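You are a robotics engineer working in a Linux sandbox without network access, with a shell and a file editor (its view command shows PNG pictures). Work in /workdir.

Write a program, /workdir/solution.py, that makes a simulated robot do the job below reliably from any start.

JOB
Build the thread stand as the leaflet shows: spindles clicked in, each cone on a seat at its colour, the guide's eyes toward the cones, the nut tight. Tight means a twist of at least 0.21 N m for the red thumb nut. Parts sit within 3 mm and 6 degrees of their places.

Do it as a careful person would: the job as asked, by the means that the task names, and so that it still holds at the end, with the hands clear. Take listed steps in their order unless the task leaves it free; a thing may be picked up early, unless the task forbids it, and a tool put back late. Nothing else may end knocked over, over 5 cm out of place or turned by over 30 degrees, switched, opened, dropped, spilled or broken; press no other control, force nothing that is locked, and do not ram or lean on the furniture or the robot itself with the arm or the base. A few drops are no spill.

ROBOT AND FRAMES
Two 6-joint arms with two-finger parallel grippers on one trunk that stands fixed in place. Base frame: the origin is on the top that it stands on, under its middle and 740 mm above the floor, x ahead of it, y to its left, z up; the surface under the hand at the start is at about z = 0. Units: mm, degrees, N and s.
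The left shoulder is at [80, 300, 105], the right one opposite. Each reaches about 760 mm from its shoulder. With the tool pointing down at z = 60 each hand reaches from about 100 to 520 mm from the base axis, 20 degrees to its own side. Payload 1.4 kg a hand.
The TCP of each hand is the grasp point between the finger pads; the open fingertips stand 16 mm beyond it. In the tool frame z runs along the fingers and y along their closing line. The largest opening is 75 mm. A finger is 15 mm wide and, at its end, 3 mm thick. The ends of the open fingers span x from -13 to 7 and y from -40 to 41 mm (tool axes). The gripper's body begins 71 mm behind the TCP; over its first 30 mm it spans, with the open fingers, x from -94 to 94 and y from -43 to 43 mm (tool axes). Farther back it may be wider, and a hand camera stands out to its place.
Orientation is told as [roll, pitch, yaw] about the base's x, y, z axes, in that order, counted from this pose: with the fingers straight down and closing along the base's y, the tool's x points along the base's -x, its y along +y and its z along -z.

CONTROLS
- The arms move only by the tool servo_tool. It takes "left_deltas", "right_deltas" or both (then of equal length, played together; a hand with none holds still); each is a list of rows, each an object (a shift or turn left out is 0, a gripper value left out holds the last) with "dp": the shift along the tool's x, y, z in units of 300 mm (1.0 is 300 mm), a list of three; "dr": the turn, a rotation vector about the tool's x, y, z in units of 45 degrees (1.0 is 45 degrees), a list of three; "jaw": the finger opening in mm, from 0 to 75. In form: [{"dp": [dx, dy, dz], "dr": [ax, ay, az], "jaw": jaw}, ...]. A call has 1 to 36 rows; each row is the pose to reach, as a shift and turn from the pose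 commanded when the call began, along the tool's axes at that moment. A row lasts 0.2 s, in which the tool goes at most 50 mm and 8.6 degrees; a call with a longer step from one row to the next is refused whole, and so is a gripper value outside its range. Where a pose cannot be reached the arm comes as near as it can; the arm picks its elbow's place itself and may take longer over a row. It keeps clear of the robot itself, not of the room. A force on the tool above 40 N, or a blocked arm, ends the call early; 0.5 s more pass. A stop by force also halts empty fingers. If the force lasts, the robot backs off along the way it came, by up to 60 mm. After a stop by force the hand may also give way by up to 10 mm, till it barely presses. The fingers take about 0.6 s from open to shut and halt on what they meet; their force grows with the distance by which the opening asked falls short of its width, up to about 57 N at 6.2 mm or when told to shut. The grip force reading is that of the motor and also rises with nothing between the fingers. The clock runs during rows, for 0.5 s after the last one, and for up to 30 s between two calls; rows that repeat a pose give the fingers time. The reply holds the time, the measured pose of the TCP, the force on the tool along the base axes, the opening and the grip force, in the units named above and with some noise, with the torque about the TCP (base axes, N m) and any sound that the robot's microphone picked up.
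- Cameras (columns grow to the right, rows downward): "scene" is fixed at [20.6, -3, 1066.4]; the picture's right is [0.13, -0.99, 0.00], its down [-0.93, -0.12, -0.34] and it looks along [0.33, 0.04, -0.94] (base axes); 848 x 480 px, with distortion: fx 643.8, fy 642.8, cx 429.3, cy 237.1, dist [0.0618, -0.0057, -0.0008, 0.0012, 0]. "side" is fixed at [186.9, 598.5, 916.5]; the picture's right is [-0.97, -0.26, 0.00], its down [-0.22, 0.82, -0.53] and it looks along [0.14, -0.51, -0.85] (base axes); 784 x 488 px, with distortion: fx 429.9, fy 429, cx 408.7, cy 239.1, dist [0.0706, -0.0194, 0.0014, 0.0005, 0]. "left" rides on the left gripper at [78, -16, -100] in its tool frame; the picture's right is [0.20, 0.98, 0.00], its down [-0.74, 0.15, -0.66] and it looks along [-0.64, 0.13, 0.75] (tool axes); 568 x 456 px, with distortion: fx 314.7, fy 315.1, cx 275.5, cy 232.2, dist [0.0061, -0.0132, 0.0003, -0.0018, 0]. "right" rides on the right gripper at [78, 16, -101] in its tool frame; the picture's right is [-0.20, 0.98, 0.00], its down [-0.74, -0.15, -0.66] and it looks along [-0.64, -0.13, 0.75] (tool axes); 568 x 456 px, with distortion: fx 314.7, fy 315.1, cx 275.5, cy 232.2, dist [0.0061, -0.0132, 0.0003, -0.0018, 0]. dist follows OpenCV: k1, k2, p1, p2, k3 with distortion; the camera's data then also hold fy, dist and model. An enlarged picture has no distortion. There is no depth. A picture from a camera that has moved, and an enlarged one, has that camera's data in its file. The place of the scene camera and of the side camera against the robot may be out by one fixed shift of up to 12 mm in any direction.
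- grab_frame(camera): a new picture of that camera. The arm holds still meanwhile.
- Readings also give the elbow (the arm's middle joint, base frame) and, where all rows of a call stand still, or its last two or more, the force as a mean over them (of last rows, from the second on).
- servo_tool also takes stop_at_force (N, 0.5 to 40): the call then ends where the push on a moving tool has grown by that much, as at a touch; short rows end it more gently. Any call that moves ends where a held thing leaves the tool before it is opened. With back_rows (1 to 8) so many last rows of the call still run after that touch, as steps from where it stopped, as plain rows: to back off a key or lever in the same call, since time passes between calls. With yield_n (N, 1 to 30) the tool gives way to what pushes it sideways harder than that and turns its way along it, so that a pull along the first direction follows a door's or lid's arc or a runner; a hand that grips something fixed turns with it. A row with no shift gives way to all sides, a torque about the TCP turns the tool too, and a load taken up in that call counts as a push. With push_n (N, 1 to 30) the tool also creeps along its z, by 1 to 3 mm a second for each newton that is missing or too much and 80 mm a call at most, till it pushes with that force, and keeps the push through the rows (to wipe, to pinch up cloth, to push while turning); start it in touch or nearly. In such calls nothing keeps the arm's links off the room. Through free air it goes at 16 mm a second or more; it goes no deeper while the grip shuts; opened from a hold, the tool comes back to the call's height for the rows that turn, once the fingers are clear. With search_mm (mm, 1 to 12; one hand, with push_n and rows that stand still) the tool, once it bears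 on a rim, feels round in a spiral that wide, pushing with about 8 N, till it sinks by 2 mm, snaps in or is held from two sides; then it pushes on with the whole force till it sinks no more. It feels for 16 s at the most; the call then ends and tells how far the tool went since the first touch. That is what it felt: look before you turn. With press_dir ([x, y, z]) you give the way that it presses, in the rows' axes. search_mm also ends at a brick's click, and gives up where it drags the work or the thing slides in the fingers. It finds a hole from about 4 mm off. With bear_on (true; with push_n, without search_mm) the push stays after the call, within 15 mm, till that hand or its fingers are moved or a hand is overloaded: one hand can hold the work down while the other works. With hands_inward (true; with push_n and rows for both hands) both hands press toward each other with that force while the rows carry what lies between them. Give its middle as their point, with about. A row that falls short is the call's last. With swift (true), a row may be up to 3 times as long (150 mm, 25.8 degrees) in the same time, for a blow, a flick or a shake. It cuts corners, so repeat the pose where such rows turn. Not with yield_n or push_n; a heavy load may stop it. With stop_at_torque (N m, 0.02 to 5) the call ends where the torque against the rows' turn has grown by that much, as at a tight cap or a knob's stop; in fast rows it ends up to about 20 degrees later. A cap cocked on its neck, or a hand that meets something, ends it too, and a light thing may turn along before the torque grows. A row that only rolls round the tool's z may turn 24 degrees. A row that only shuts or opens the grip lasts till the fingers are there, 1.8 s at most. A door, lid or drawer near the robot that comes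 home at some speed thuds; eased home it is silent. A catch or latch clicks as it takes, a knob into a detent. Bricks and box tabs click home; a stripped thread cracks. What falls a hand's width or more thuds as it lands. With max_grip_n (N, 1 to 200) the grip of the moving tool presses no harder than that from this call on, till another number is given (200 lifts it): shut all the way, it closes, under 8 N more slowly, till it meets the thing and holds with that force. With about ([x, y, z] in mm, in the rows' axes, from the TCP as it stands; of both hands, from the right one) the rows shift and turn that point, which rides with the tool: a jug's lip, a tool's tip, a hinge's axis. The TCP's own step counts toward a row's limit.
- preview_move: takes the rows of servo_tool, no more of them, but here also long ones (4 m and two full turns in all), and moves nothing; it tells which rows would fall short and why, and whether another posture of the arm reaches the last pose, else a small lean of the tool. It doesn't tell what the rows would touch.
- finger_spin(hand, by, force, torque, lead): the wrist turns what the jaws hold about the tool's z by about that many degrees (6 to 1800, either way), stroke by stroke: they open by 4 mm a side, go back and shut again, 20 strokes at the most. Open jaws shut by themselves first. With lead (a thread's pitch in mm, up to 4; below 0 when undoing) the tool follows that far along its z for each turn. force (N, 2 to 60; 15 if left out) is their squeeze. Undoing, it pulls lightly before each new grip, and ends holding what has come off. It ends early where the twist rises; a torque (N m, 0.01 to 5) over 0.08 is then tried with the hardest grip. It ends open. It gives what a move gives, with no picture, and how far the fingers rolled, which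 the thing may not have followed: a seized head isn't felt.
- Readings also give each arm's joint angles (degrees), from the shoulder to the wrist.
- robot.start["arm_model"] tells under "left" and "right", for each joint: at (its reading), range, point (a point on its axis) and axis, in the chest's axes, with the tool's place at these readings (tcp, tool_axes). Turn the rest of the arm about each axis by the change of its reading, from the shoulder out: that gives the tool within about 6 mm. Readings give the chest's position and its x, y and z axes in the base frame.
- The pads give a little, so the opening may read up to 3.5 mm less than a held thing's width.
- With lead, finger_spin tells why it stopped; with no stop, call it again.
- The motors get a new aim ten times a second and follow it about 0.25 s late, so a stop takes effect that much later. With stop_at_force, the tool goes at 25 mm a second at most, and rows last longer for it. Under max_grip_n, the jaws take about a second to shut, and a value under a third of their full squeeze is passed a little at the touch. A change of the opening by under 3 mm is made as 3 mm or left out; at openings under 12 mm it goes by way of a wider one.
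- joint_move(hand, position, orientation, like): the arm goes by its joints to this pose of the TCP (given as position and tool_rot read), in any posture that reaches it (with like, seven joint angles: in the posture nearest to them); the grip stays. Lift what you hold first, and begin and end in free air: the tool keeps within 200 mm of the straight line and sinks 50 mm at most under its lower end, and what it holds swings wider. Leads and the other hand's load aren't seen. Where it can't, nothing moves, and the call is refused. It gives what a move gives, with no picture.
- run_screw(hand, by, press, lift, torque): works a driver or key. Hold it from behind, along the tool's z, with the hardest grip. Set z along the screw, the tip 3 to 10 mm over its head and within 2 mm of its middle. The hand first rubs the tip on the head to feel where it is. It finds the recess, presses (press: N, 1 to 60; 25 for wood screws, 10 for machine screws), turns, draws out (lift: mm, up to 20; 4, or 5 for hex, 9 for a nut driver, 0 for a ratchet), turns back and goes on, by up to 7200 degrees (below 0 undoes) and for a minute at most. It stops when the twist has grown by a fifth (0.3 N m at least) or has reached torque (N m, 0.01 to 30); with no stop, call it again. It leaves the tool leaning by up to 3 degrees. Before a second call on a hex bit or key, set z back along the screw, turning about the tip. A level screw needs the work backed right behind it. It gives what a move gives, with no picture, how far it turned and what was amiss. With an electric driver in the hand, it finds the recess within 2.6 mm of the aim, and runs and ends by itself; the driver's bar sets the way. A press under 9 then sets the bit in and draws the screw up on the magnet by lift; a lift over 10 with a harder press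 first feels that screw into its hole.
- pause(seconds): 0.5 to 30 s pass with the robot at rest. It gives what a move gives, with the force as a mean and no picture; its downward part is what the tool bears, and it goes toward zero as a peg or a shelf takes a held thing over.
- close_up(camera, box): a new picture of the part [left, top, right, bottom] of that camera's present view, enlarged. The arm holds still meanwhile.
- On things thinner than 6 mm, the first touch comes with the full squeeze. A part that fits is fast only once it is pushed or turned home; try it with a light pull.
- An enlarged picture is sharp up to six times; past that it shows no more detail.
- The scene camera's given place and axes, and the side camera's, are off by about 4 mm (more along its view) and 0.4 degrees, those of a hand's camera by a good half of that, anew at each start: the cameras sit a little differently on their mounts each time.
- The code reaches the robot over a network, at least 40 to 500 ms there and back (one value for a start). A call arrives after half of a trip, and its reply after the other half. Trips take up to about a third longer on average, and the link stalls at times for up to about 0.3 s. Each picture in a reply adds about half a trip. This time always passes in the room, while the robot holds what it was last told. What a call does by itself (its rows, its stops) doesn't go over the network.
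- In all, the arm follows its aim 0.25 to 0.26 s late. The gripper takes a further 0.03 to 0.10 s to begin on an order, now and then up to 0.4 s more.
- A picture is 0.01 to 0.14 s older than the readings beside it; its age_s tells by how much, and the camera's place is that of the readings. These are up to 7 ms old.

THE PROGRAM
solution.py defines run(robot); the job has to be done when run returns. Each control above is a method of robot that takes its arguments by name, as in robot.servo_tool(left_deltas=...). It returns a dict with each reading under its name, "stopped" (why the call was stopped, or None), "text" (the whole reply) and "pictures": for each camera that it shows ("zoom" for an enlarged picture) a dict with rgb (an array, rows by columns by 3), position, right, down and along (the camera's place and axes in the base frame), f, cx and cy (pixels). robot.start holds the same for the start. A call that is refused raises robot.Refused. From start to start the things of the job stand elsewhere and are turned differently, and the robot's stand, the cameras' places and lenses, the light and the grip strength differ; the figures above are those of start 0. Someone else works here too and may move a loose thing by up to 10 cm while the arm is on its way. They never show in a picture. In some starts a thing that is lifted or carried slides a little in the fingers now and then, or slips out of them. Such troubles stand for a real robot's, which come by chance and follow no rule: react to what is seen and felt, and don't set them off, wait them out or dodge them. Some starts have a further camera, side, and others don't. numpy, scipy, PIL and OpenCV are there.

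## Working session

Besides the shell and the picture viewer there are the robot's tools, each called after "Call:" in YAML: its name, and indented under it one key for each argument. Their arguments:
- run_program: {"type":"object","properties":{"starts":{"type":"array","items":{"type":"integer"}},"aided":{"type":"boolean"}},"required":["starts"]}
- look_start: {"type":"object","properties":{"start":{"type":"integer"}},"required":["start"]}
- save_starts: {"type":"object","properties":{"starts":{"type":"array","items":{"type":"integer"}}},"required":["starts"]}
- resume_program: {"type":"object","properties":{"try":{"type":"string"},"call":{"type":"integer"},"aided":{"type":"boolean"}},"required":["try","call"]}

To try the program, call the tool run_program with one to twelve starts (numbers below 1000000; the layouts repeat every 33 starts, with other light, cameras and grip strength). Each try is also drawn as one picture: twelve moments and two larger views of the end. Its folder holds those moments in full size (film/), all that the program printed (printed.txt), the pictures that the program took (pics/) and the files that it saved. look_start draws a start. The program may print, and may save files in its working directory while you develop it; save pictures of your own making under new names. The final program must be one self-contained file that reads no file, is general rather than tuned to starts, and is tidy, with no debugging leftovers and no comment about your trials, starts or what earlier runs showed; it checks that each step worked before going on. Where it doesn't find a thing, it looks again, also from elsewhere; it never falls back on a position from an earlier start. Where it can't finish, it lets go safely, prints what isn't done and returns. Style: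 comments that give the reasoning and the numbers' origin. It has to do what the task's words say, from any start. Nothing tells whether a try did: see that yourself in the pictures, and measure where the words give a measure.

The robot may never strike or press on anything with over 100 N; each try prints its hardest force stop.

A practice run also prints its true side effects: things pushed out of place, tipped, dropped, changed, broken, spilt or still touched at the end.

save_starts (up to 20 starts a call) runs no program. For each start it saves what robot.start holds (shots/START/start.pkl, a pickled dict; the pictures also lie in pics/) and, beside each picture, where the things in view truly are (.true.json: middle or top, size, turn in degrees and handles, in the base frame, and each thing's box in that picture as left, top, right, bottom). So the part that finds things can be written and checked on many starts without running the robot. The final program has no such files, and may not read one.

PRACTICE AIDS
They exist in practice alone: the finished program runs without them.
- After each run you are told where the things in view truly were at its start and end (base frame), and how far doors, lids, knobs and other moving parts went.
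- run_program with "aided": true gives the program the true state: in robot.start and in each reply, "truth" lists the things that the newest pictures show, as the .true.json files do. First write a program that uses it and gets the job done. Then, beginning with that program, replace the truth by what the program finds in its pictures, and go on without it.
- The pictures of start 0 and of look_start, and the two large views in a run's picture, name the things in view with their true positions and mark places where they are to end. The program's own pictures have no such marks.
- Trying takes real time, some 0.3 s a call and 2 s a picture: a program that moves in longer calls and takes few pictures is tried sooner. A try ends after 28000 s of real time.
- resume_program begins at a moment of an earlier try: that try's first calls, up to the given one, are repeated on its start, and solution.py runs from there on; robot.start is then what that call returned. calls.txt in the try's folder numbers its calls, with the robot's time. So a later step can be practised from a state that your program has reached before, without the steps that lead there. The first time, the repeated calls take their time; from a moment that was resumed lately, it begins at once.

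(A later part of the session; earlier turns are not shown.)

```bash
cd /workdir; ls; wc -l src/*
```

```text
__pycache__
dev
pics
runs
shots
solution.py
src
start0
   160 src/10_geometry.py
   217 src/20_shapes.py
   253 src/30_vision.py
    74 src/40_arm.py
   197 src/45_armclass.py
   228 src/50_cell.py
   262 src/55_finding.py
    76 src/60_calibrate.py
   300 src/65_planning.py
   181 src/70_handling.py
   161 src/80_fitting.py
   179 src/85_nut.py
   160 src/88_mending.py
   146 src/90_job.py
  2594 total
```

```bash
cd /workdir; cat src/45_armclass* src/70_handling*
```

```text
def eased(distance):
    """Shares of a way that is so many full rows long, with a soft start and end."""
    n = int(np.ceil(1.5 * distance)) + 1
    t = np.arange(1, n + 1) / n
    return t * t * (3 - 2 * t)


class Arm:
    """One arm: its readings (q), its command (aim), and the model that tells where it truly is."""

    def __init__(self, cell, name):
        self.cell, self.name = cell, name
        self.side = 1 if name == "right" else -1
        self.foot = shift(*cell.reply["arm_model"][name]["point"][0][:2], 0)
        self.errors = ERRORS[:, 0].copy()
        self.q = self.aim = solve_joints(self.foot, self.read_pose())
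        self.mount = inv(self.read_pose()) @ camera_pose(cell.reply["pictures"][name])
        self.way = np.zeros(6)  # on which side of its play each joint lies, -1 to 1
        self.held = self.in_hand = self.hold = None  # the part, its pose in the tool's frame, the opening

    def reading(self, what):
        return np.array(self.cell.reply[f"{self.name}_{what}"])

    def gape(self):
        return float(self.reading("gripper_width"))

    def read_pose(self):
        turned = Rotation.from_euler("xyz", self.reading("tool_rot"), degrees=True)
        return pose(turned.as_rotvec(), self.reading("position")) @ TOOL_DOWN

    def update(self):
        # The pose is the finer reading, but with the elbow near straight it leaves the joints in
        # doubt. So both count, each by its scatter: 0.05 degrees and 0.1 mm.
        q = solve_joints(self.foot, self.read_pose())
        read = (self.reading("joint angles")[[0, 1, 3, 4, 5, 6]] - (0, 0, 0, 0, 90, 0)) * DEG
        read[[0, 4, 5]] *= self.side
        frames = links(self.foot, q)
        J = jacobian(frames, frames[-1][:3, 3]) * np.repeat([1, 0.05 * DEG / 0.1], 3)[:, None]
        q = q + np.linalg.solve(J.T @ J + np.eye(6), read - q)
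        self.way = np.clip(self.way + (q - self.q) / (0.15 * DEG), -1, 1)
        self.q = q
        if self.held:
            self.held.T = self.tcp() @ self.in_hand

    # The model.
    def true_foot(self, errors):
        return self.foot @ pose((*errors[9:11] * DEG, 0), errors[6:9])

    def bias(self, q, way, errors):
        return (errors[:6] + errors[17:23] * gravity(links(self.foot, q)) + errors[23:] * way) * DEG

    def frames(self, q, way=0, errors=None):
        errors = self.errors if errors is None else errors
        return links(self.true_foot(errors), q + self.bias(q, way, errors))

    def lens_mount(self, errors=None):
        errors = self.errors if errors is None else errors
        return shift(errors[11:14]) @ self.mount @ pose(errors[14:17] * DEG)

    def tcp(self):
        return self.frames(self.q, self.way)[-1]

    def joints_for(self, T, way=0):
        """The readings at which the TCP is truly at T."""
        q = solve_joints(self.true_foot(self.errors), T)
        return q - self.bias(q - self.errors[:6] * DEG, way, self.errors)

    def body(self, q=None, opening=None):
        """The hand and the links as things, at present or for many postures."""
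        frames = self.frames(self.q, self.way) if q is None else self.frames(q)
        opening = self.gape() if opening is None else opening
        return [Thing("hand", hand_shape(2 * round(opening / 2)), frames[-1]),
                Thing("camera", CAMERA_CASE, frames[-1] @ self.lens_mount()),
                Thing("bracket", BRACKET, frames[-1]),
                *(Thing("link", LINKS[j], frames[j]) for j in (3, 2, 1, 0)),
                Thing("foot", KEEP_OUT[-1], self.true_foot(self.errors))]

    def own_room(self, postures, opening):
        """For each posture, how far the hand and its load keep from the arm's own body, both truly
        and by the readings, which the robot goes by. The hand's shape is 4 mm on the safe side."""
        gaps = []
        for frames, foot in ((self.frames(postures), self.true_foot(self.errors)), (links(self.foot, postures), self.foot)):
            parts = [(hand_shape(2 * round(opening / 2)), KEYED[0]), (CAMERA_CASE, self.mount)]
            parts += [(self.held.shape, self.in_hand)] if self.held else []
            for link, shape in zip((frames[1], frames[0], foot), KEEP_OUT):
                gaps.append(clearance([Thing("part", part, inv(link) @ frames[-1] @ T) for part, T in parts],
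                                      [Thing("link", shape, KEYED[0])]))
        return np.min(gaps, 0) + 4

    def parked(self):
        """High up and turned to its own side, where it is out of the way and of the pictures."""
        heading = -self.side * 50 * DEG
        place = self.foot[:3, 3] + (290 * np.cos(heading), 290 * np.sin(heading), 330)
        return self.joints_for(shift(place) @ tool_turn(heading, 40 * DEG))

    # Motion.
    def send(self, aims, jaw=None, **options):
        """Commands these postures, one to a row. A call's rows count from its first pose, so
        20 rows of 8 degrees keep their turn under half a circle."""
        path = np.vstack([self.aim, aims])
        poses = links(self.foot, path)[-1]
        steps = np.linalg.norm(twist_between(poses[:-1], poses[1:]).reshape(-1, 2, 3), axis=2)
        parts = (steps / (8.3 * DEG, 48)).max(1).astype(int) + 1
        aims = [aim for a, b, n in zip(path, path[1:], parts) for aim in np.linspace(a, b, n + 1)[1:]]
        for first in range(0, len(aims), 20):
            batch = np.array(aims[first:first + 20])
            rows = [{"dp": (T[:3, 3] / 300).tolist(),
                     "dr": (Rotation.from_matrix(T[:3, :3]).as_rotvec() / (45 * DEG)).tolist(),
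                     **({} if jaw is None else {"jaw": float(jaw)})}
                    for T in inv(links(self.foot, self.aim)[-1]) @ links(self.foot, batch)[-1]]
            reply = self.cell.call("servo_tool", **{self.name + "_deltas": rows}, **options)
            self.aim = batch[-1]
            stopped = reply["stopped"] or "out of reach" * ("out of reach" in reply["text"])
            if stopped:
                self.take_up_command()
            # A part that has only swung round between the pads still keeps them apart.
            if self.held and jaw is None and self.gape() < self.hold - 4:
                part, self.held = self.held, None
                raise Lost(part, "has slipped out of the fingers")
            if stopped:
                raise Stopped(f"the {self.name} arm stopped: {stopped}")

    def take_up_command(self):
        """Rows count from the command, which a stop leaves unknown. joint_move sets it anew."""
        T = links(self.foot, self.q)[-1]
        self.aim = self.q
        turned = Rotation.from_matrix((T @ TOOL_DOWN)[:3, :3]).as_euler("xyz", degrees=True)
        self.cell.call("joint_move", hand=self.name, position=T[:3, 3].tolist(),
                       orientation=turned.tolist())

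    def lead(self, lead, step):
        """How far the command must lead for a step. A joint that goes on keeps its lag; one that
        turns back gets a little less than its usual friction, as falling short is easier to mend."""
        onward = np.maximum(lead * np.sign(step), 0.75 * FRICTION)
        return np.sign(step) * np.where(np.abs(step) > 0.7 * DEG, FRICTION, np.minimum(onward, 2.5 * FRICTION))

    def follow(self, postures, jaw=None, wait=0, **options):
        """Goes through the postures, after some rows' wait for the fingers. Each joint's command
        leads by what its friction takes."""
        lead, resting, aims = self.aim - self.q, self.q, [self.aim] * wait
        for q in postures:
            moving = np.abs(q - resting) > 0.05 * DEG
            lead = np.where(moving, self.lead(lead, q - resting), lead)
            resting = np.where(moving, q, resting)
            aims.append(np.clip(resting + lead, LOW, HIGH))
        self.send(aims + aims[-1:], jaw, **options)

    def line_to(self, T, pace=25.0):
        """Postures along the straight line to T, up to pace mm apart."""
        start = self.tcp()
        twist = twist_between(start, T)
        rows = max(np.linalg.norm(twist[3:]) / pace, np.linalg.norm(twist[:3]) / (6 * DEG))
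        poses = np.array([nudged(start, twist * share) for share in eased(rows)])
        plain = self.joints_for(poses)
        if joint_room(plain).min() < 0.5:
            raise Trouble(f"the {self.name} arm cannot reach along that line")
        steps = np.diff(np.vstack([self.joints_for(start), plain]), axis=0)
        ways = itertools.accumulate(steps, lambda way, step: np.clip(way + step / (0.08 * DEG), -1, 1),
                                    initial=self.way)
        return self.joints_for(poses, np.array(list(ways))[1:])

    def glide(self, T, pace=25.0, jaw=None):
        self.follow(self.line_to(T, pace), jaw)

    def settle(self, T, within=0.5, point=(0, 0, 0)):
        """Brings a point on the hand (tool frame) to within so many mm of its place at T, seen
        from above. The big joints stick and slip by some mm, so the wrist does the last part."""
        for _ in range(5):
            here = apply(self.tcp(), point)
            miss = apply(T, point) - here
            if np.linalg.norm(miss) > 3:
                self.glide(T)
            elif np.linalg.norm(miss[:2]) > within:
                step = np.zeros(6)
                step[3:5] = np.linalg.solve(jacobian(self.frames(self.q), here)[3:5, 3:5], miss[:2])
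                self.follow([self.q + step])
            else:
                break

    def bear(self, T, point, force, torque=(0, 0, 0)):
        """The command at which the hand, held at T, presses on a point with this force (N) and
        torque (N m). Simply aiming deeper would push sideways as well."""
        q = self.joints_for(T)
        J = jacobian(self.frames(q), point)
        return q + (np.dot(torque, J[:3]) + np.dot(force, J[3:]) / 1000) / STIFFNESS

    def ramp(self, aims, step=1.0):
        """Moves the command through these postures, by some degrees a row, and rests."""
        rows = [self.aim]
        for aim in aims:
            rows += list(np.linspace(rows[-1], aim, int(np.abs(aim - rows[-1]).max() / (step * DEG)) + 2)[1:])
        self.send(rows[1:] + rows[-1:] * 2)

    def jaws(self, opening, rows=4, **options):
        self.send([self.aim] * rows, opening, **options)


# ----------------------------------------------------------------------------------------------
# Handling. The hand comes and goes along its own axis, which keeps the part in its camera's view,
# and it lifts and lowers straight up and down.
# ----------------------------------------------------------------------------------------------
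def free_length(arm, T, way, longest):
    """How far, up to longest mm, the tool can go from T along a direction."""
    lengths = np.arange(0, longest + 1, 5)
    poses = np.array([shift(way * length) @ T for length in lengths])
    blocked = np.flatnonzero(joint_room(arm.joints_for(poses)) < 2)
    return lengths[max(blocked[0] - 1, 0)] if len(blocked) else lengths[-1]


def clear_of(part, T):
    """How far back along its axis the tool must be for even shut fingers to clear the part."""
    backs = np.arange(10, 130, 5)
    hands = Thing("hand", hand_shape(0), np.array([T @ shift(0, 0, -back) for back in backs]))
    return backs[np.argmax(clearance([hands], [part]) > 8)]


def loose_in_hand(part, tool):
    """Between flat pads a part can slide and swing, but hardly leave their plane."""
    lever = np.eye(6)
    lever[3:, :3] = np.cross(np.eye(3), part.T[:3, 3] - tool[:3, 3]).T
    return lever @ spread(tool, (0.7, 2, 1), (2, 0.8, 2)) @ lever.T


def landmark(cell, target, *without):
    """A target as a fit may move it, and the other things. The mast has play in its socket. The
    base lies flat, and the spindles that have clicked in are one with it."""
    if target.shape is MAST:
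        return target.at(target.T, spread(target.T, (1, 1, 1.5), (2, 2, 1))), cell.standing(target, *without)
    fast = [thing for thing in cell.standing(*without) if thing.shape is SPINDLE and thing.site]
    shape = Assembly([(BASE, KEYED[0]), *((SPINDLE, thing.site.pose) for thing in fast)])
    return (Thing(target.name, shape, target.T, spread(target.T, (0.3, 0.3, 0.5), (2.5, 2.5, 1.5))),
            cell.standing(target, *fast, *without))


def seek_in_hand(views, arm, part, reach, others):
    """The part may have slid between the pads, by up to so many mm and degrees."""
    step = min(200 / part.size(), 2)
    ticks = np.arange(-(reach // step), reach // step + 1) * step
    sweep(views, part, inv(arm.in_hand) @ turn(1, ticks * DEG) @ arm.in_hand, reach, 1 + (reach > 15), others,
          arm.tcp()[:3, [0, 2]].T)


def inspect(cell, arm, part, reach):
    """Measures a part that the hand is about to take, with that hand's camera."""
    view = cell.view(arm, part.middle(), min(0.8 * part.size(), 200) + 2 * reach + 20)
    seen, others, giver = part.at(part.T), cell.standing(part), cell.other(arm)
    if giver.held is part:
        seek_in_hand([view], giver, seen, reach, others)
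        sweep([view], seen, KEYED, 4, 1, others, across_sight(view, part.middle()))
        seen.cov = loose_in_hand(seen, giver.tcp()) + spread(seen.T, [0.3] * 3, [2] * 3)
    else:
        home_in([view], seen, reach, others)
        # Its height is free by 1.5 mm, to take up what the arm's model misses here.
        seen.cov = spread(np.eye(4), (0.4, 0.4, 3), (5, 5, 1.5))
    fit([view], [seen], 2.5, others, {seen: seen.T if giver.held is part else part.T})
    note("inspect", [view], [seen], twist_between(part.T, seen.T))
    if seen.support < MATCH or seen.seen < 25:
        if giver.held is part and reach < 25:
            return inspect(cell, arm, part, 25)
        raise Lost(part, "is not where it was")
    part.T = seen.T
    if giver.held is part:
        giver.in_hand = inv(giver.tcp()) @ part.T


def take_hold(cell, arm, part, grip):
    """Comes up to the part, looking as it comes, and shuts the fingers on it."""
    G = grip.roll @ grip.pose
    T = part.T @ G
    near = clear_of(part, T)
    far = free_length(arm, T, -T[:3, 2], near + 40)
    cell.travel(arm, arm.joints_for(T @ shift(0, 0, -far)), grip.width + GAPE)
    inspect(cell, arm, part, 12)
    if far > near + 10:
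        arm.glide(part.T @ G @ shift(0, 0, -near))
        inspect(cell, arm, part, 4)
    T = part.T @ G
    arm.glide(T, 12)
    arm.settle(T, 1.0)
    note("at grip", twist_between(T, arm.tcp()))
    arm.jaws(0, 6, max_grip_n=KINDS[part.shape].force)
    note("shut", arm.gape(), arm.reading("gripper_force"), twist_between(T, arm.tcp()))
    # The pads give, so the opening may read 3.5 mm under the part's width.
    if not grip.width - 5 < arm.gape() < grip.width + 3:
        arm.jaws(grip.width + GAPE)
        arm.glide(T @ shift(0, 0, -far))
        raise Lost(part, "was missed by the fingers")
    # Shutting squares the part between the pads, so only a miss within their plane remains.
    miss = twist_between(np.eye(4), inv(arm.tcp()) @ T) * (0, 1, 0, 1, 0, 1)
    arm.held, arm.in_hand, arm.hold = part, nudged(np.eye(4), miss) @ inv(grip.pose), arm.gape()


def lift(cell, arm, least):
    """Straight up by so many mm, or more till the held part is free of what it stood in."""
    heights = np.arange(least, 130, 5)
    poses = np.array([shift(UP * height) @ arm.held.T for height in heights])
    height = heights[np.argmax(clearance([arm.held.at(poses)], cell.standing()) > 8)]
    arm.glide(shift(UP * free_length(arm, arm.tcp(), UP, height)) @ arm.tcp(), 12)
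    note("lifted", arm.gape(), arm.reading("contact_force"))


def draw_back(arm, part):
    T = arm.tcp()
    arm.glide(T @ shift(0, 0, -free_length(arm, T, -T[:3, 2], clear_of(part, T) + 15)), 15)


def let_go(cell, arm):
    """Takes the strain out of the arm, so that it does not spring, then opens and draws back."""
    part = arm.held
    arm.ramp([arm.q])
    arm.jaws(arm.gape() + GAPE)
    arm.held = None
    draw_back(arm, part)


def hand_over(cell, part, move):
    """The other arm brings the part to the meeting, and this move's arm takes it there."""
    giver = cell.other(move.arm)
    cell.travel(giver, giver.joints_for(move.meeting @ inv(giver.in_hand)))
    take_hold(cell, move.arm, part, move.grip)
    let_go(cell, giver)
    cell.park(giver)


def take_up(cell, part, moves):
    """Follows a plan till the part is in its last grip. Returns the arm that has it."""
    if moves[0].arm.held is not part:
        cell.park(cell.other(moves[0].arm))
        take_hold(cell, moves[0].arm, part, moves[0].grip)
        part.haunts = [part.T]
        lift(cell, moves[0].arm, 50)
    for move in moves[1:]:
        cell.park(move.arm)
        hand_over(cell, part, move)
    return moves[-1].arm


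def watch(cell, arm, goal, depth):
    """Brings the other arm's camera to see the held part enter its goal, from the side of this
    arm's camera. It leaves this arm room to go down and to draw back."""
    watcher, point, down = cell.other(arm), goal[:3, 3] + UP * depth, goal @ inv(arm.in_hand)
    ahead = arm.joints_for(np.array([down @ shift(0, 0, -back) for back in (0, 35, 70)]))
    sight = (arm.tcp() @ arm.lens_mount())[:3, 3] - point
    postures = cell.outlooks(watcher, point, (200, 520), (12, 50))
    across = (watcher.frames(postures)[-1] @ watcher.lens_mount())[:, :3, 3] - point
    alike = np.abs(unit(across[:, :2]) @ unit(sight[:2]))
    costs = 4 * alike ** 2 + np.linalg.norm(across, axis=1) / 100
    points = point + np.array(list(itertools.product((-12, 12), (-12, 12), (2, 25))))
    blockers = [*cell.standing(), *arm.body()]
    with cell.avoiding([part for q in ahead[joint_room(ahead) > 0] for part in arm.body(q, 60)[:6]]):
        return [watcher] if cell.go_and_look(watcher, postures, points, blockers, costs, 1.0) else []


def sight_work(cell, eyes, target, point, width, search):
    """Measures the held part and its target in the same pictures. Their distance from each other
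    is then exact, whatever the arms' models miss. Returns the target as the first eye has it."""
    arm, (seen, others) = eyes[0], landmark(cell, target)
    part, tool = arm.held.at(arm.held.T), arm.tcp()
    views = [cell.view(eye, point, width) for eye in eyes]
    seek_in_hand(views, arm, part, search, [seen, *others])
    part.cov = loose_in_hand(part, tool)
    for view in views[1:]:
        # The two arms' models differ by a mm or two, so the second camera is set by what both see.
        view.camera.cov = spread(view.camera.T, [0.15] * 3, [1.5] * 3)
    priors = {t: t.T for t in (part, seen, *(view.camera for view in views))}
    align(views, [part, seen], point, 5, others)
    fit(views, [part, seen], 1.8, others, priors)
    note("work", views, [part, seen], twist_between(tool @ arm.in_hand, part.T), twist_between(target.T, seen.T))
    if min(part.support, seen.support) < 0.6 and search < 25:
        return sight_work(cell, eyes, target, point, 260, 25)
    if seen.support < MATCH:
        raise Lost(cell.things[0], "is not where it was")
    if part.support < MATCH:
        raise Trouble(f"the {part.name} does not show clearly in the fingers")
    arm.held.T, arm.in_hand = part.T, inv(tool) @ part.T
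    return seen
```

```bash
cd /workdir; cat src/80_fitting* src/85_nut*
```

```text
# ----------------------------------------------------------------------------------------------
# Fitting. A site is a part's final pose in its target's frame, and how deep it goes in.
# ----------------------------------------------------------------------------------------------
Site = collections.namedtuple("Site", "target pose depth")


def tool_for(arm, goal, height):
    """The tool's pose that has the held part so high over its goal."""
    return shift(UP * height) @ goal @ inv(arm.in_hand)


def offset(arm, goal):
    return arm.held.T[:3, 3] - goal[:3, 3]


def push(arm, goal, force, height=None):
    """Presses on the held part's foot with a force (N) while it stands upright over its goal."""
    height = offset(arm, goal)[2] if height is None else height
    arm.ramp([arm.bear(tool_for(arm, goal, height), goal[:3, 3] + UP * height, force)])


def line_up(cell, eyes, site, rim, widths, within):
    """Brings the part to hang 4 mm over a rim, looking once for each width of picture. Returns its
    goal as the carrying arm has it."""
    arm = eyes[0]
    for look, width in enumerate(widths):
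        mouth = apply(site.target.T @ site.pose, UP * rim)
        seen = sight_work(cell, eyes, site.target, (mouth + arm.held.middle()) / 2 if look == 0 else mouth + 12 * UP,
                          width, 10 if look == 0 else 3)
        goal = seen.T @ site.pose
        T = tool_for(arm, goal, rim + 4)
        if look == 0:
            arm.glide(T, 10)
        arm.settle(T, within, arm.in_hand[:3, 3])
        note("lined up", twist_between(T @ arm.in_hand, arm.held.T))
    return goal


def enter(arm, goal, rim, deep, wiggle, pushes):
    """Lowers the part some mm past a rim, and tells whether it went in. If it lands on the rim, it
    is pushed lightly, turning some degrees to and fro, and more and more toward the middle."""
    arm.glide(tool_for(arm, goal, rim - deep), 3)
    for step in range(pushes + 1):
        off = offset(arm, goal)
        note("enter", off - UP * rim, arm.reading("contact_force"))
        # The wrist is so soft that a part skids far once it slides.
        if off[2] < rim - deep / 2 or step == pushes or np.linalg.norm(off[:2]) > 9:
            return off[2] < rim - deep / 2
        push(arm, goal @ turn(2, wiggle * DEG * (-1) ** step),
             -(2.5 + 0.5 * step) * (UP + 0.1 * step * unit(off * (1, 1, 0))), off[2] - 1)


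def thread_in(cell, eyes, site, rim, deep, wiggle=0.0, widths=(150, 90), within=0.5):
    """Takes the part past a rim; where it misses, it is lifted and lined up anew. Returns its goal."""
    for pushes in (3, 3, 6, 8):
        goal = line_up(cell, eyes, site, rim, widths, within)
        if enter(eyes[0], goal, rim, deep, wiggle, pushes):
            return goal
        eyes[0].glide(shift(11 * UP) @ eyes[0].tcp(), 6)
    raise Trouble(f"the {eyes[0].held.name} does not go in")


def lower(arm, goal):
    """Slides the part down to its goal, 20 mm at a time, and presses it there lightly."""
    while offset(arm, goal)[2] > 4:
        before = offset(arm, goal)[2]
        arm.glide(tool_for(arm, goal, max(before - 20, 0)), 7)
        note("lower", offset(arm, goal), arm.reading("contact_force"))
        if offset(arm, goal)[2] > before - 2:
            break
    push(arm, goal, -4 * UP)
    note("down", twist_between(goal, arm.held.T), arm.reading("contact_force"))


def click_home(arm, goal):
    """Pushes harder step by step till the click is heard; push fits take up to 25 N."""
    clicks = arm.cell.clicks
    with contextlib.suppress(Stopped):
        for force in range(10, 38, 4):
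            if arm.cell.clicks == clicks:
                push(arm, goal, -force * UP, 1)
                note("press", force, twist_between(goal, arm.held.T), arm.reading("contact_force"))
    push(arm, goal, -2 * UP, 0)


def measure(cell, arm, part, site):
    """By how many mm a part that has been let go sits too high, as this arm's camera sees it."""
    target, others = landmark(cell, site.target, part)
    goal = target.T @ site.pose
    view = cell.view(arm, apply(goal, UP * min(part.shape.high[2] / 2, 40)), 260 if site.target.shape is BASE else 110)
    seen = part.at(goal)
    align([view], [target], goal[:3, 3], 5, [*others, seen])
    fit([view], [target], 2, [*others, seen])
    goal = target.T @ site.pose
    seen.T = shift(UP * (site.depth / 2 - 1)) @ goal
    turns = turn(2, np.arange(-10, 11) * DEG) if part.shape is BAR else KEYED
    sweep([view], seen, turns, site.depth / 2 + 1, 0.5, [*others, target], [UP])
    # What it sits in or on lets it stray sideways by a mm or two only.
    seen.cov, upright = spread(seen.T, (1.5, 1.5, 3 if part.shape in (MAST, BAR) else 0.01), (1, 1, 3)), seen.T
    sweep([view], seen, KEYED, 3, 0.5, [*others, target])
    fit([view], [seen], 2, [*others, target], {seen: upright})
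    note("measure", [view], [seen, target], twist_between(goal, seen.T))
    if seen.support < MATCH:
        raise Lost(cell.things[0] if target.support < MATCH and target.seen else part, "is not in its place")
    return seen.T[2, 3] - goal[2, 3]


def rise_for(part, site):
    """How high over its site the part comes in."""
    return site.depth + (8 if part.shape is NUT else 15)


def install(cell, arm, site):
    """Puts the held part into its site, lets go of it and checks that it sits there."""
    part, clicks = arm.held, cell.clicks
    spun = site._replace(pose=site.pose @ best_spin(cell, arm, site.target.T @ site.pose, rise_for(part, site)))
    goal = site.target.T @ spun.pose
    part.haunts.append(goal)
    cell.travel(arm, arm.joints_for(tool_for(arm, goal, rise_for(part, site))))
    # Cones and seats have 3 mm to spare over a spindle's point. The rest need a second camera,
    # and so does a hand so tilted that its own camera misses the base.
    close = part.shape not in (SEAT, CONE)
    blind = lean_of(arm.tcp() @ TOOL_DOWN) > 42 * DEG
    eyes = [arm] + (watch(cell, arm, goal, site.depth) if close or blind else [])
    if part.shape is NUT:
        # The nut slides 9 mm down the stud before the thread takes it.
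        goal = thread_in(cell, eyes, spun, site.depth, 9, 10)
        for angle in (10, -10):
            push(arm, goal @ turn(2, angle * DEG), -4 * UP, 6)
    elif close:
        goal = thread_in(cell, eyes, spun, site.depth, 5, 1.5)
        if part.shape is BAR:
            # Past the stud comes the square tenon, and meanwhile the mast may have tipped in its play.
            arm.glide(tool_for(arm, goal, 19), 5)
            goal = thread_in(cell, eyes, spun, 12, 6, 2, (110, 90))
        (click_home if part.shape is SPINDLE else lower)(arm, goal)
    else:
        lower(arm, thread_in(cell, eyes, spun, site.depth, 10, 0, (260,), 1))
    let_go(cell, arm)
    part.T = site.target.T @ site.pose
    if part.shape is not NUT:
        too_high = measure(cell, arm, part, site)
        part.T = shift(too_high * UP) @ part.T
        if too_high > 3:
            raise Trouble(f"the {part.name} sits {too_high:.0f} mm too high")
    if part.shape is SPINDLE and cell.clicks == clicks:
        raise Trouble("the spindle has not clicked in")
    part.site = site
    cell.park(cell.other(arm))


def set_down(cell, arm, goal):
    """Stands the held part on the table."""
    part = arm.held
    goal = goal @ best_spin(cell, arm, goal, 25)
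    cell.travel(arm, arm.joints_for(tool_for(arm, goal, 25)))
    lower(arm, goal)
    let_go(cell, arm)
    part.T = level(*part.T[:2, 3], 0, yaw_of(part.T))


# ----------------------------------------------------------------------------------------------
# The nut. No wrist can point straight down at that height, so the tilted hand swings round the
# stud, stroke by stroke. The thread is right-handed, with a pitch of 1 mm.
# ----------------------------------------------------------------------------------------------
TIGHT = 0.21 + 0.14  # N m: the job's twist, and a margin for what the joints' friction hides
MAST_PLAY = 4  # degrees each way, for 14 mm in a socket of 15
AJAR = 44  # the opening that clears the nut's corners on the way back


def stroke_span(cell, arm, grip, nut):
    """The widest span of headings (degrees, low to high) through which a grip can turn the nut."""
    headings = np.arange(0, 360, 5)
    q = arm.joints_for(np.stack([nut.T @ shift(0, 0, h) @ turn(2, headings * DEG) @ grip.pose for h in (1, 9)], 1))
    free = joint_room(q).min(1) > 4
    if free.any():
        free[free] = cell.room(arm, q[free, 0], AJAR, cell.standing(nut)) > 2.5
    # Two rounds, as a span may pass zero.
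    runs = [list(run) for is_free, run in itertools.groupby(range(2 * len(free)), lambda k: free[k % len(free)])
            if is_free]
    widest = max(runs, key=len, default=[0])
    # Strokes of over 90 degrees would save little.
    spare = max(5 * (widest[-1] - widest[0]) - 90, 0) / 2
    return 5 * widest[0] + spare, 5 * widest[-1] - spare


def sight_nut(view, nut, bar, others):
    """Measures the bar, which may have turned in its play, and then the nut on the stud above it.
    Returns both as seen."""
    seen_bar, seen_nut = bar.at(bar.T), nut.at(nut.T)
    sweep([view], seen_bar, turn(2, np.arange(-12, 12.1) * DEG), 4, 1, [*others, seen_nut])
    seen_bar.cov = spread(seen_bar.T, (0.3, 0.3, 3), (2, 2, 1.5))
    fit([view], [seen_bar], 2, [*others, seen_nut])
    seen_nut.T = seen_bar.T @ shift(0, 0, 12 + 7)
    sweep([view], seen_nut, KEYED, 9, 0.5, [*others, seen_bar], [UP])
    seen_nut.cov = spread(seen_nut.T, (1, 1, 0.01), (0.4, 0.4, 3))
    fit([view], [seen_nut], 2, [*others, seen_bar])
    note("nut", [view], [seen_nut, seen_bar], apply(inv(seen_bar.T), seen_nut.T[:3, 3]) - 12 * UP)
    if seen_bar.support < MATCH:
        raise Trouble("the bar does not show clearly")
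    if seen_nut.support < MATCH:
        raise Lost(nut, "is not on the stud")
    return seen_nut, seen_bar


class Strokes:
    """An arm's strokes round the stud. Headings are in degrees and fall as the nut goes down."""

    def __init__(self, cell, nut, bar):
        self.cell, self.nut, self.bar = cell, nut, bar
        self.goal = nut.T = nut.site.target.T @ nut.site.pose
        self.height = self.askew = 7.0
        spans = [(*stroke_span(cell, arm, grip, nut), arm, grip)
                 for arm in cell.arms for grip in KINDS[NUT].grips if grip.cost < 1]
        self.low, self.high, self.arm, self.grip = max(
            spans, key=lambda span: span[1] - span[0] - np.linalg.norm(span[2].tcp()[:3, 3] - nut.T[:3, 3]) / 30
            + cell.random.uniform(0, 20 * cell.whim))
        if self.high - self.low < 20:
            raise Trouble("no hand has room to turn the nut")
        self.middle = (self.low + self.high) / 2
        note("strokes", self.arm.name, self.low, self.high, self.arm.joints_for(self.tool(self.high)) / DEG)

    def tool(self, heading):
        return self.goal @ shift(0, 0, self.height + 1) @ turn(2, np.multiply(heading, DEG)) @ self.grip.pose

    def heading(self):
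        return self.middle + yaw_of(self.grip.pose @ inv(self.tool(self.middle)) @ self.arm.tcp() @ inv(self.grip.pose)) / DEG

    def come(self):
        arm, T = self.arm, self.tool(self.middle)
        self.cell.park(self.cell.other(arm))
        self.cell.travel(arm, arm.joints_for(T @ shift(0, 0, -free_length(arm, T, -T[:3, 2], 40))), AJAR)
        arm.glide(T, 12)

    def swing(self, heading, jaw, step=8.0, wait=1, **options):
        """Returns the twist (N m) with which the hand then turns the nut down."""
        start = self.heading()
        headings = np.linspace(start, heading, int(abs(heading - start) / step) + 2)[1:]
        self.arm.follow(self.arm.joints_for(self.tool(headings)), jaw, wait, **options)
        lever = self.goal[:3, 3] + 10 * UP - self.arm.tcp()[:3, 3]
        twist = self.arm.reading("wrist_torque") - np.cross(lever, self.arm.reading("contact_force")) / 1000
        note("swing", self.heading(), jaw, float(twist[2]), self.arm.reading("wrist_torque"), self.arm.reading("contact_force"),
             self.arm.gape(), twist_between(self.tool(self.heading()), self.arm.tcp()))
        return twist[2]

    def look(self):
        """With the fingers open: measures the nut's height, the stud's place and the bar's turn."""
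        cell = self.cell
        view = cell.view(self.arm, self.goal[:3, 3], 150)
        self.nut.T = shift(UP * self.height) @ self.goal
        nut, bar = sight_nut(view, self.nut, self.bar, cell.standing(self.nut, self.bar))
        self.bar.T, self.height = bar.T, max(apply(inv(bar.T), nut.T[:3, 3])[2] - 12, 0)
        self.goal = level(*(nut.T[:3, 3] - UP * self.height), yaw_of(self.goal))
        self.askew = wrap(yaw_of(bar.T) - yaw_of(cell.things[0].T)) / DEG

    def run_down(self):
        """Quick strokes till the twist rises with the nut down on the bar, which the pictures tell
        to about a mm. Returns the twist of the free nut."""
        twists, span, stopped = [], self.high - self.low, False
        for _ in range(15):
            self.swing(self.middle, AJAR)
            self.look()
            if self.height < (1.6 if stopped else 0.1):
                return np.median(twists) if twists else 0.1
            for _ in range(int(np.clip(self.height * 360 / span, 1, 900 / span))):
                self.swing(self.high, AJAR)
                try:
                    twists.append(self.swing(self.low, 0, max_grip_n=40, stop_at_torque=0.3))
                    self.height, stopped = max(self.height - span / 400, 0), False
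                except Stopped:
                    stopped = True
                    break
        raise Trouble("the nut does not run down the stud")

    def slacken(self):
        """Undoes the nut by 70 degrees, which frees the bar; each stroke loses 8 to the mast's play."""
        for _ in range(int(np.ceil(70 / (self.high - self.low - 8)))):
            self.swing(self.low, AJAR)
            self.swing(self.high, 0, max_grip_n=60)
        self.swing(self.middle, AJAR)
        self.look()

    def tighten(self, free):
        """Turns on by 8 degrees at a time, till the twist is high enough."""
        for _ in range(int(600 / (self.high - self.low)) + 1):
            self.swing(self.high, AJAR)
            self.arm.jaws(0, 6, max_grip_n=60)
            for heading in np.arange(self.high - 8, self.low - 1, -8):
                if self.swing(heading, 0, 3, 0) - free >= TIGHT:
                    return
        raise Trouble("the nut does not get tight")

    def square_up(self):
        """Turning the nut drags the mast round by its play, and the clamped bar with it. They are
        turned back with a grip that is too light to undo the nut."""
        for attempt in range(5):
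            self.arm.ramp([self.arm.q])
            self.arm.jaws(AJAR)
            self.look()
            if abs(self.askew) < 2.5 + attempt / 2:
                return
            self.arm.jaws(0, 8, max_grip_n=10)
            self.swing(self.heading() - 0.7 * self.askew, 0, 1.5, 0)
        raise Trouble("the bar stands askew")


def turn_bar(cell, bar, degrees):
    """Takes the bar beside the nut and turns it on the mast."""
    grips = bar_grips((-108, -36, 36, 108), (0,), 20, 12) + KINDS[BAR].grips
    options = stances(cell, bar, bar.T, 0, cell.standing(bar), itertools.product(cell.arms, grips), True)
    note("PLAN turn bar", degrees, sorted(round(cost, 1) for cost, _ in options.values())[:3])
    for arm, grip in sorted(options, key=lambda option: options[option][0])[:1]:
        cell.park(cell.other(arm))
        take_hold(cell, arm, bar, grip)
        try:
            arm.glide(bar.T @ turn(2, degrees * DEG) @ inv(arm.in_hand), 4)
        finally:
            let_go(cell, arm)


def screw_down(cell, nut, bar):
    strokes = Strokes(cell, nut, bar)
    strokes.come()
    free = strokes.run_down()
    # The strokes jog the loose bar round to the end of its play, all of 6 degrees, so it is set
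    # square on the mast before it is clamped. Undoing leaves the mast at its own end of play.
    # If that has failed twice, the mast's play has to make up for it.
    strokes.slacken()
    if abs(strokes.askew - MAST_PLAY) > 2 and cell.whim < 1:
        draw_back(strokes.arm, nut)
        turn_bar(cell, bar, MAST_PLAY - strokes.askew)
        strokes.come()
        strokes.look()
    strokes.tighten(free)
    strokes.square_up()
    if strokes.height > 1.8:
        raise Trouble("the nut is stuck above the bar")
    draw_back(strokes.arm, nut)
```

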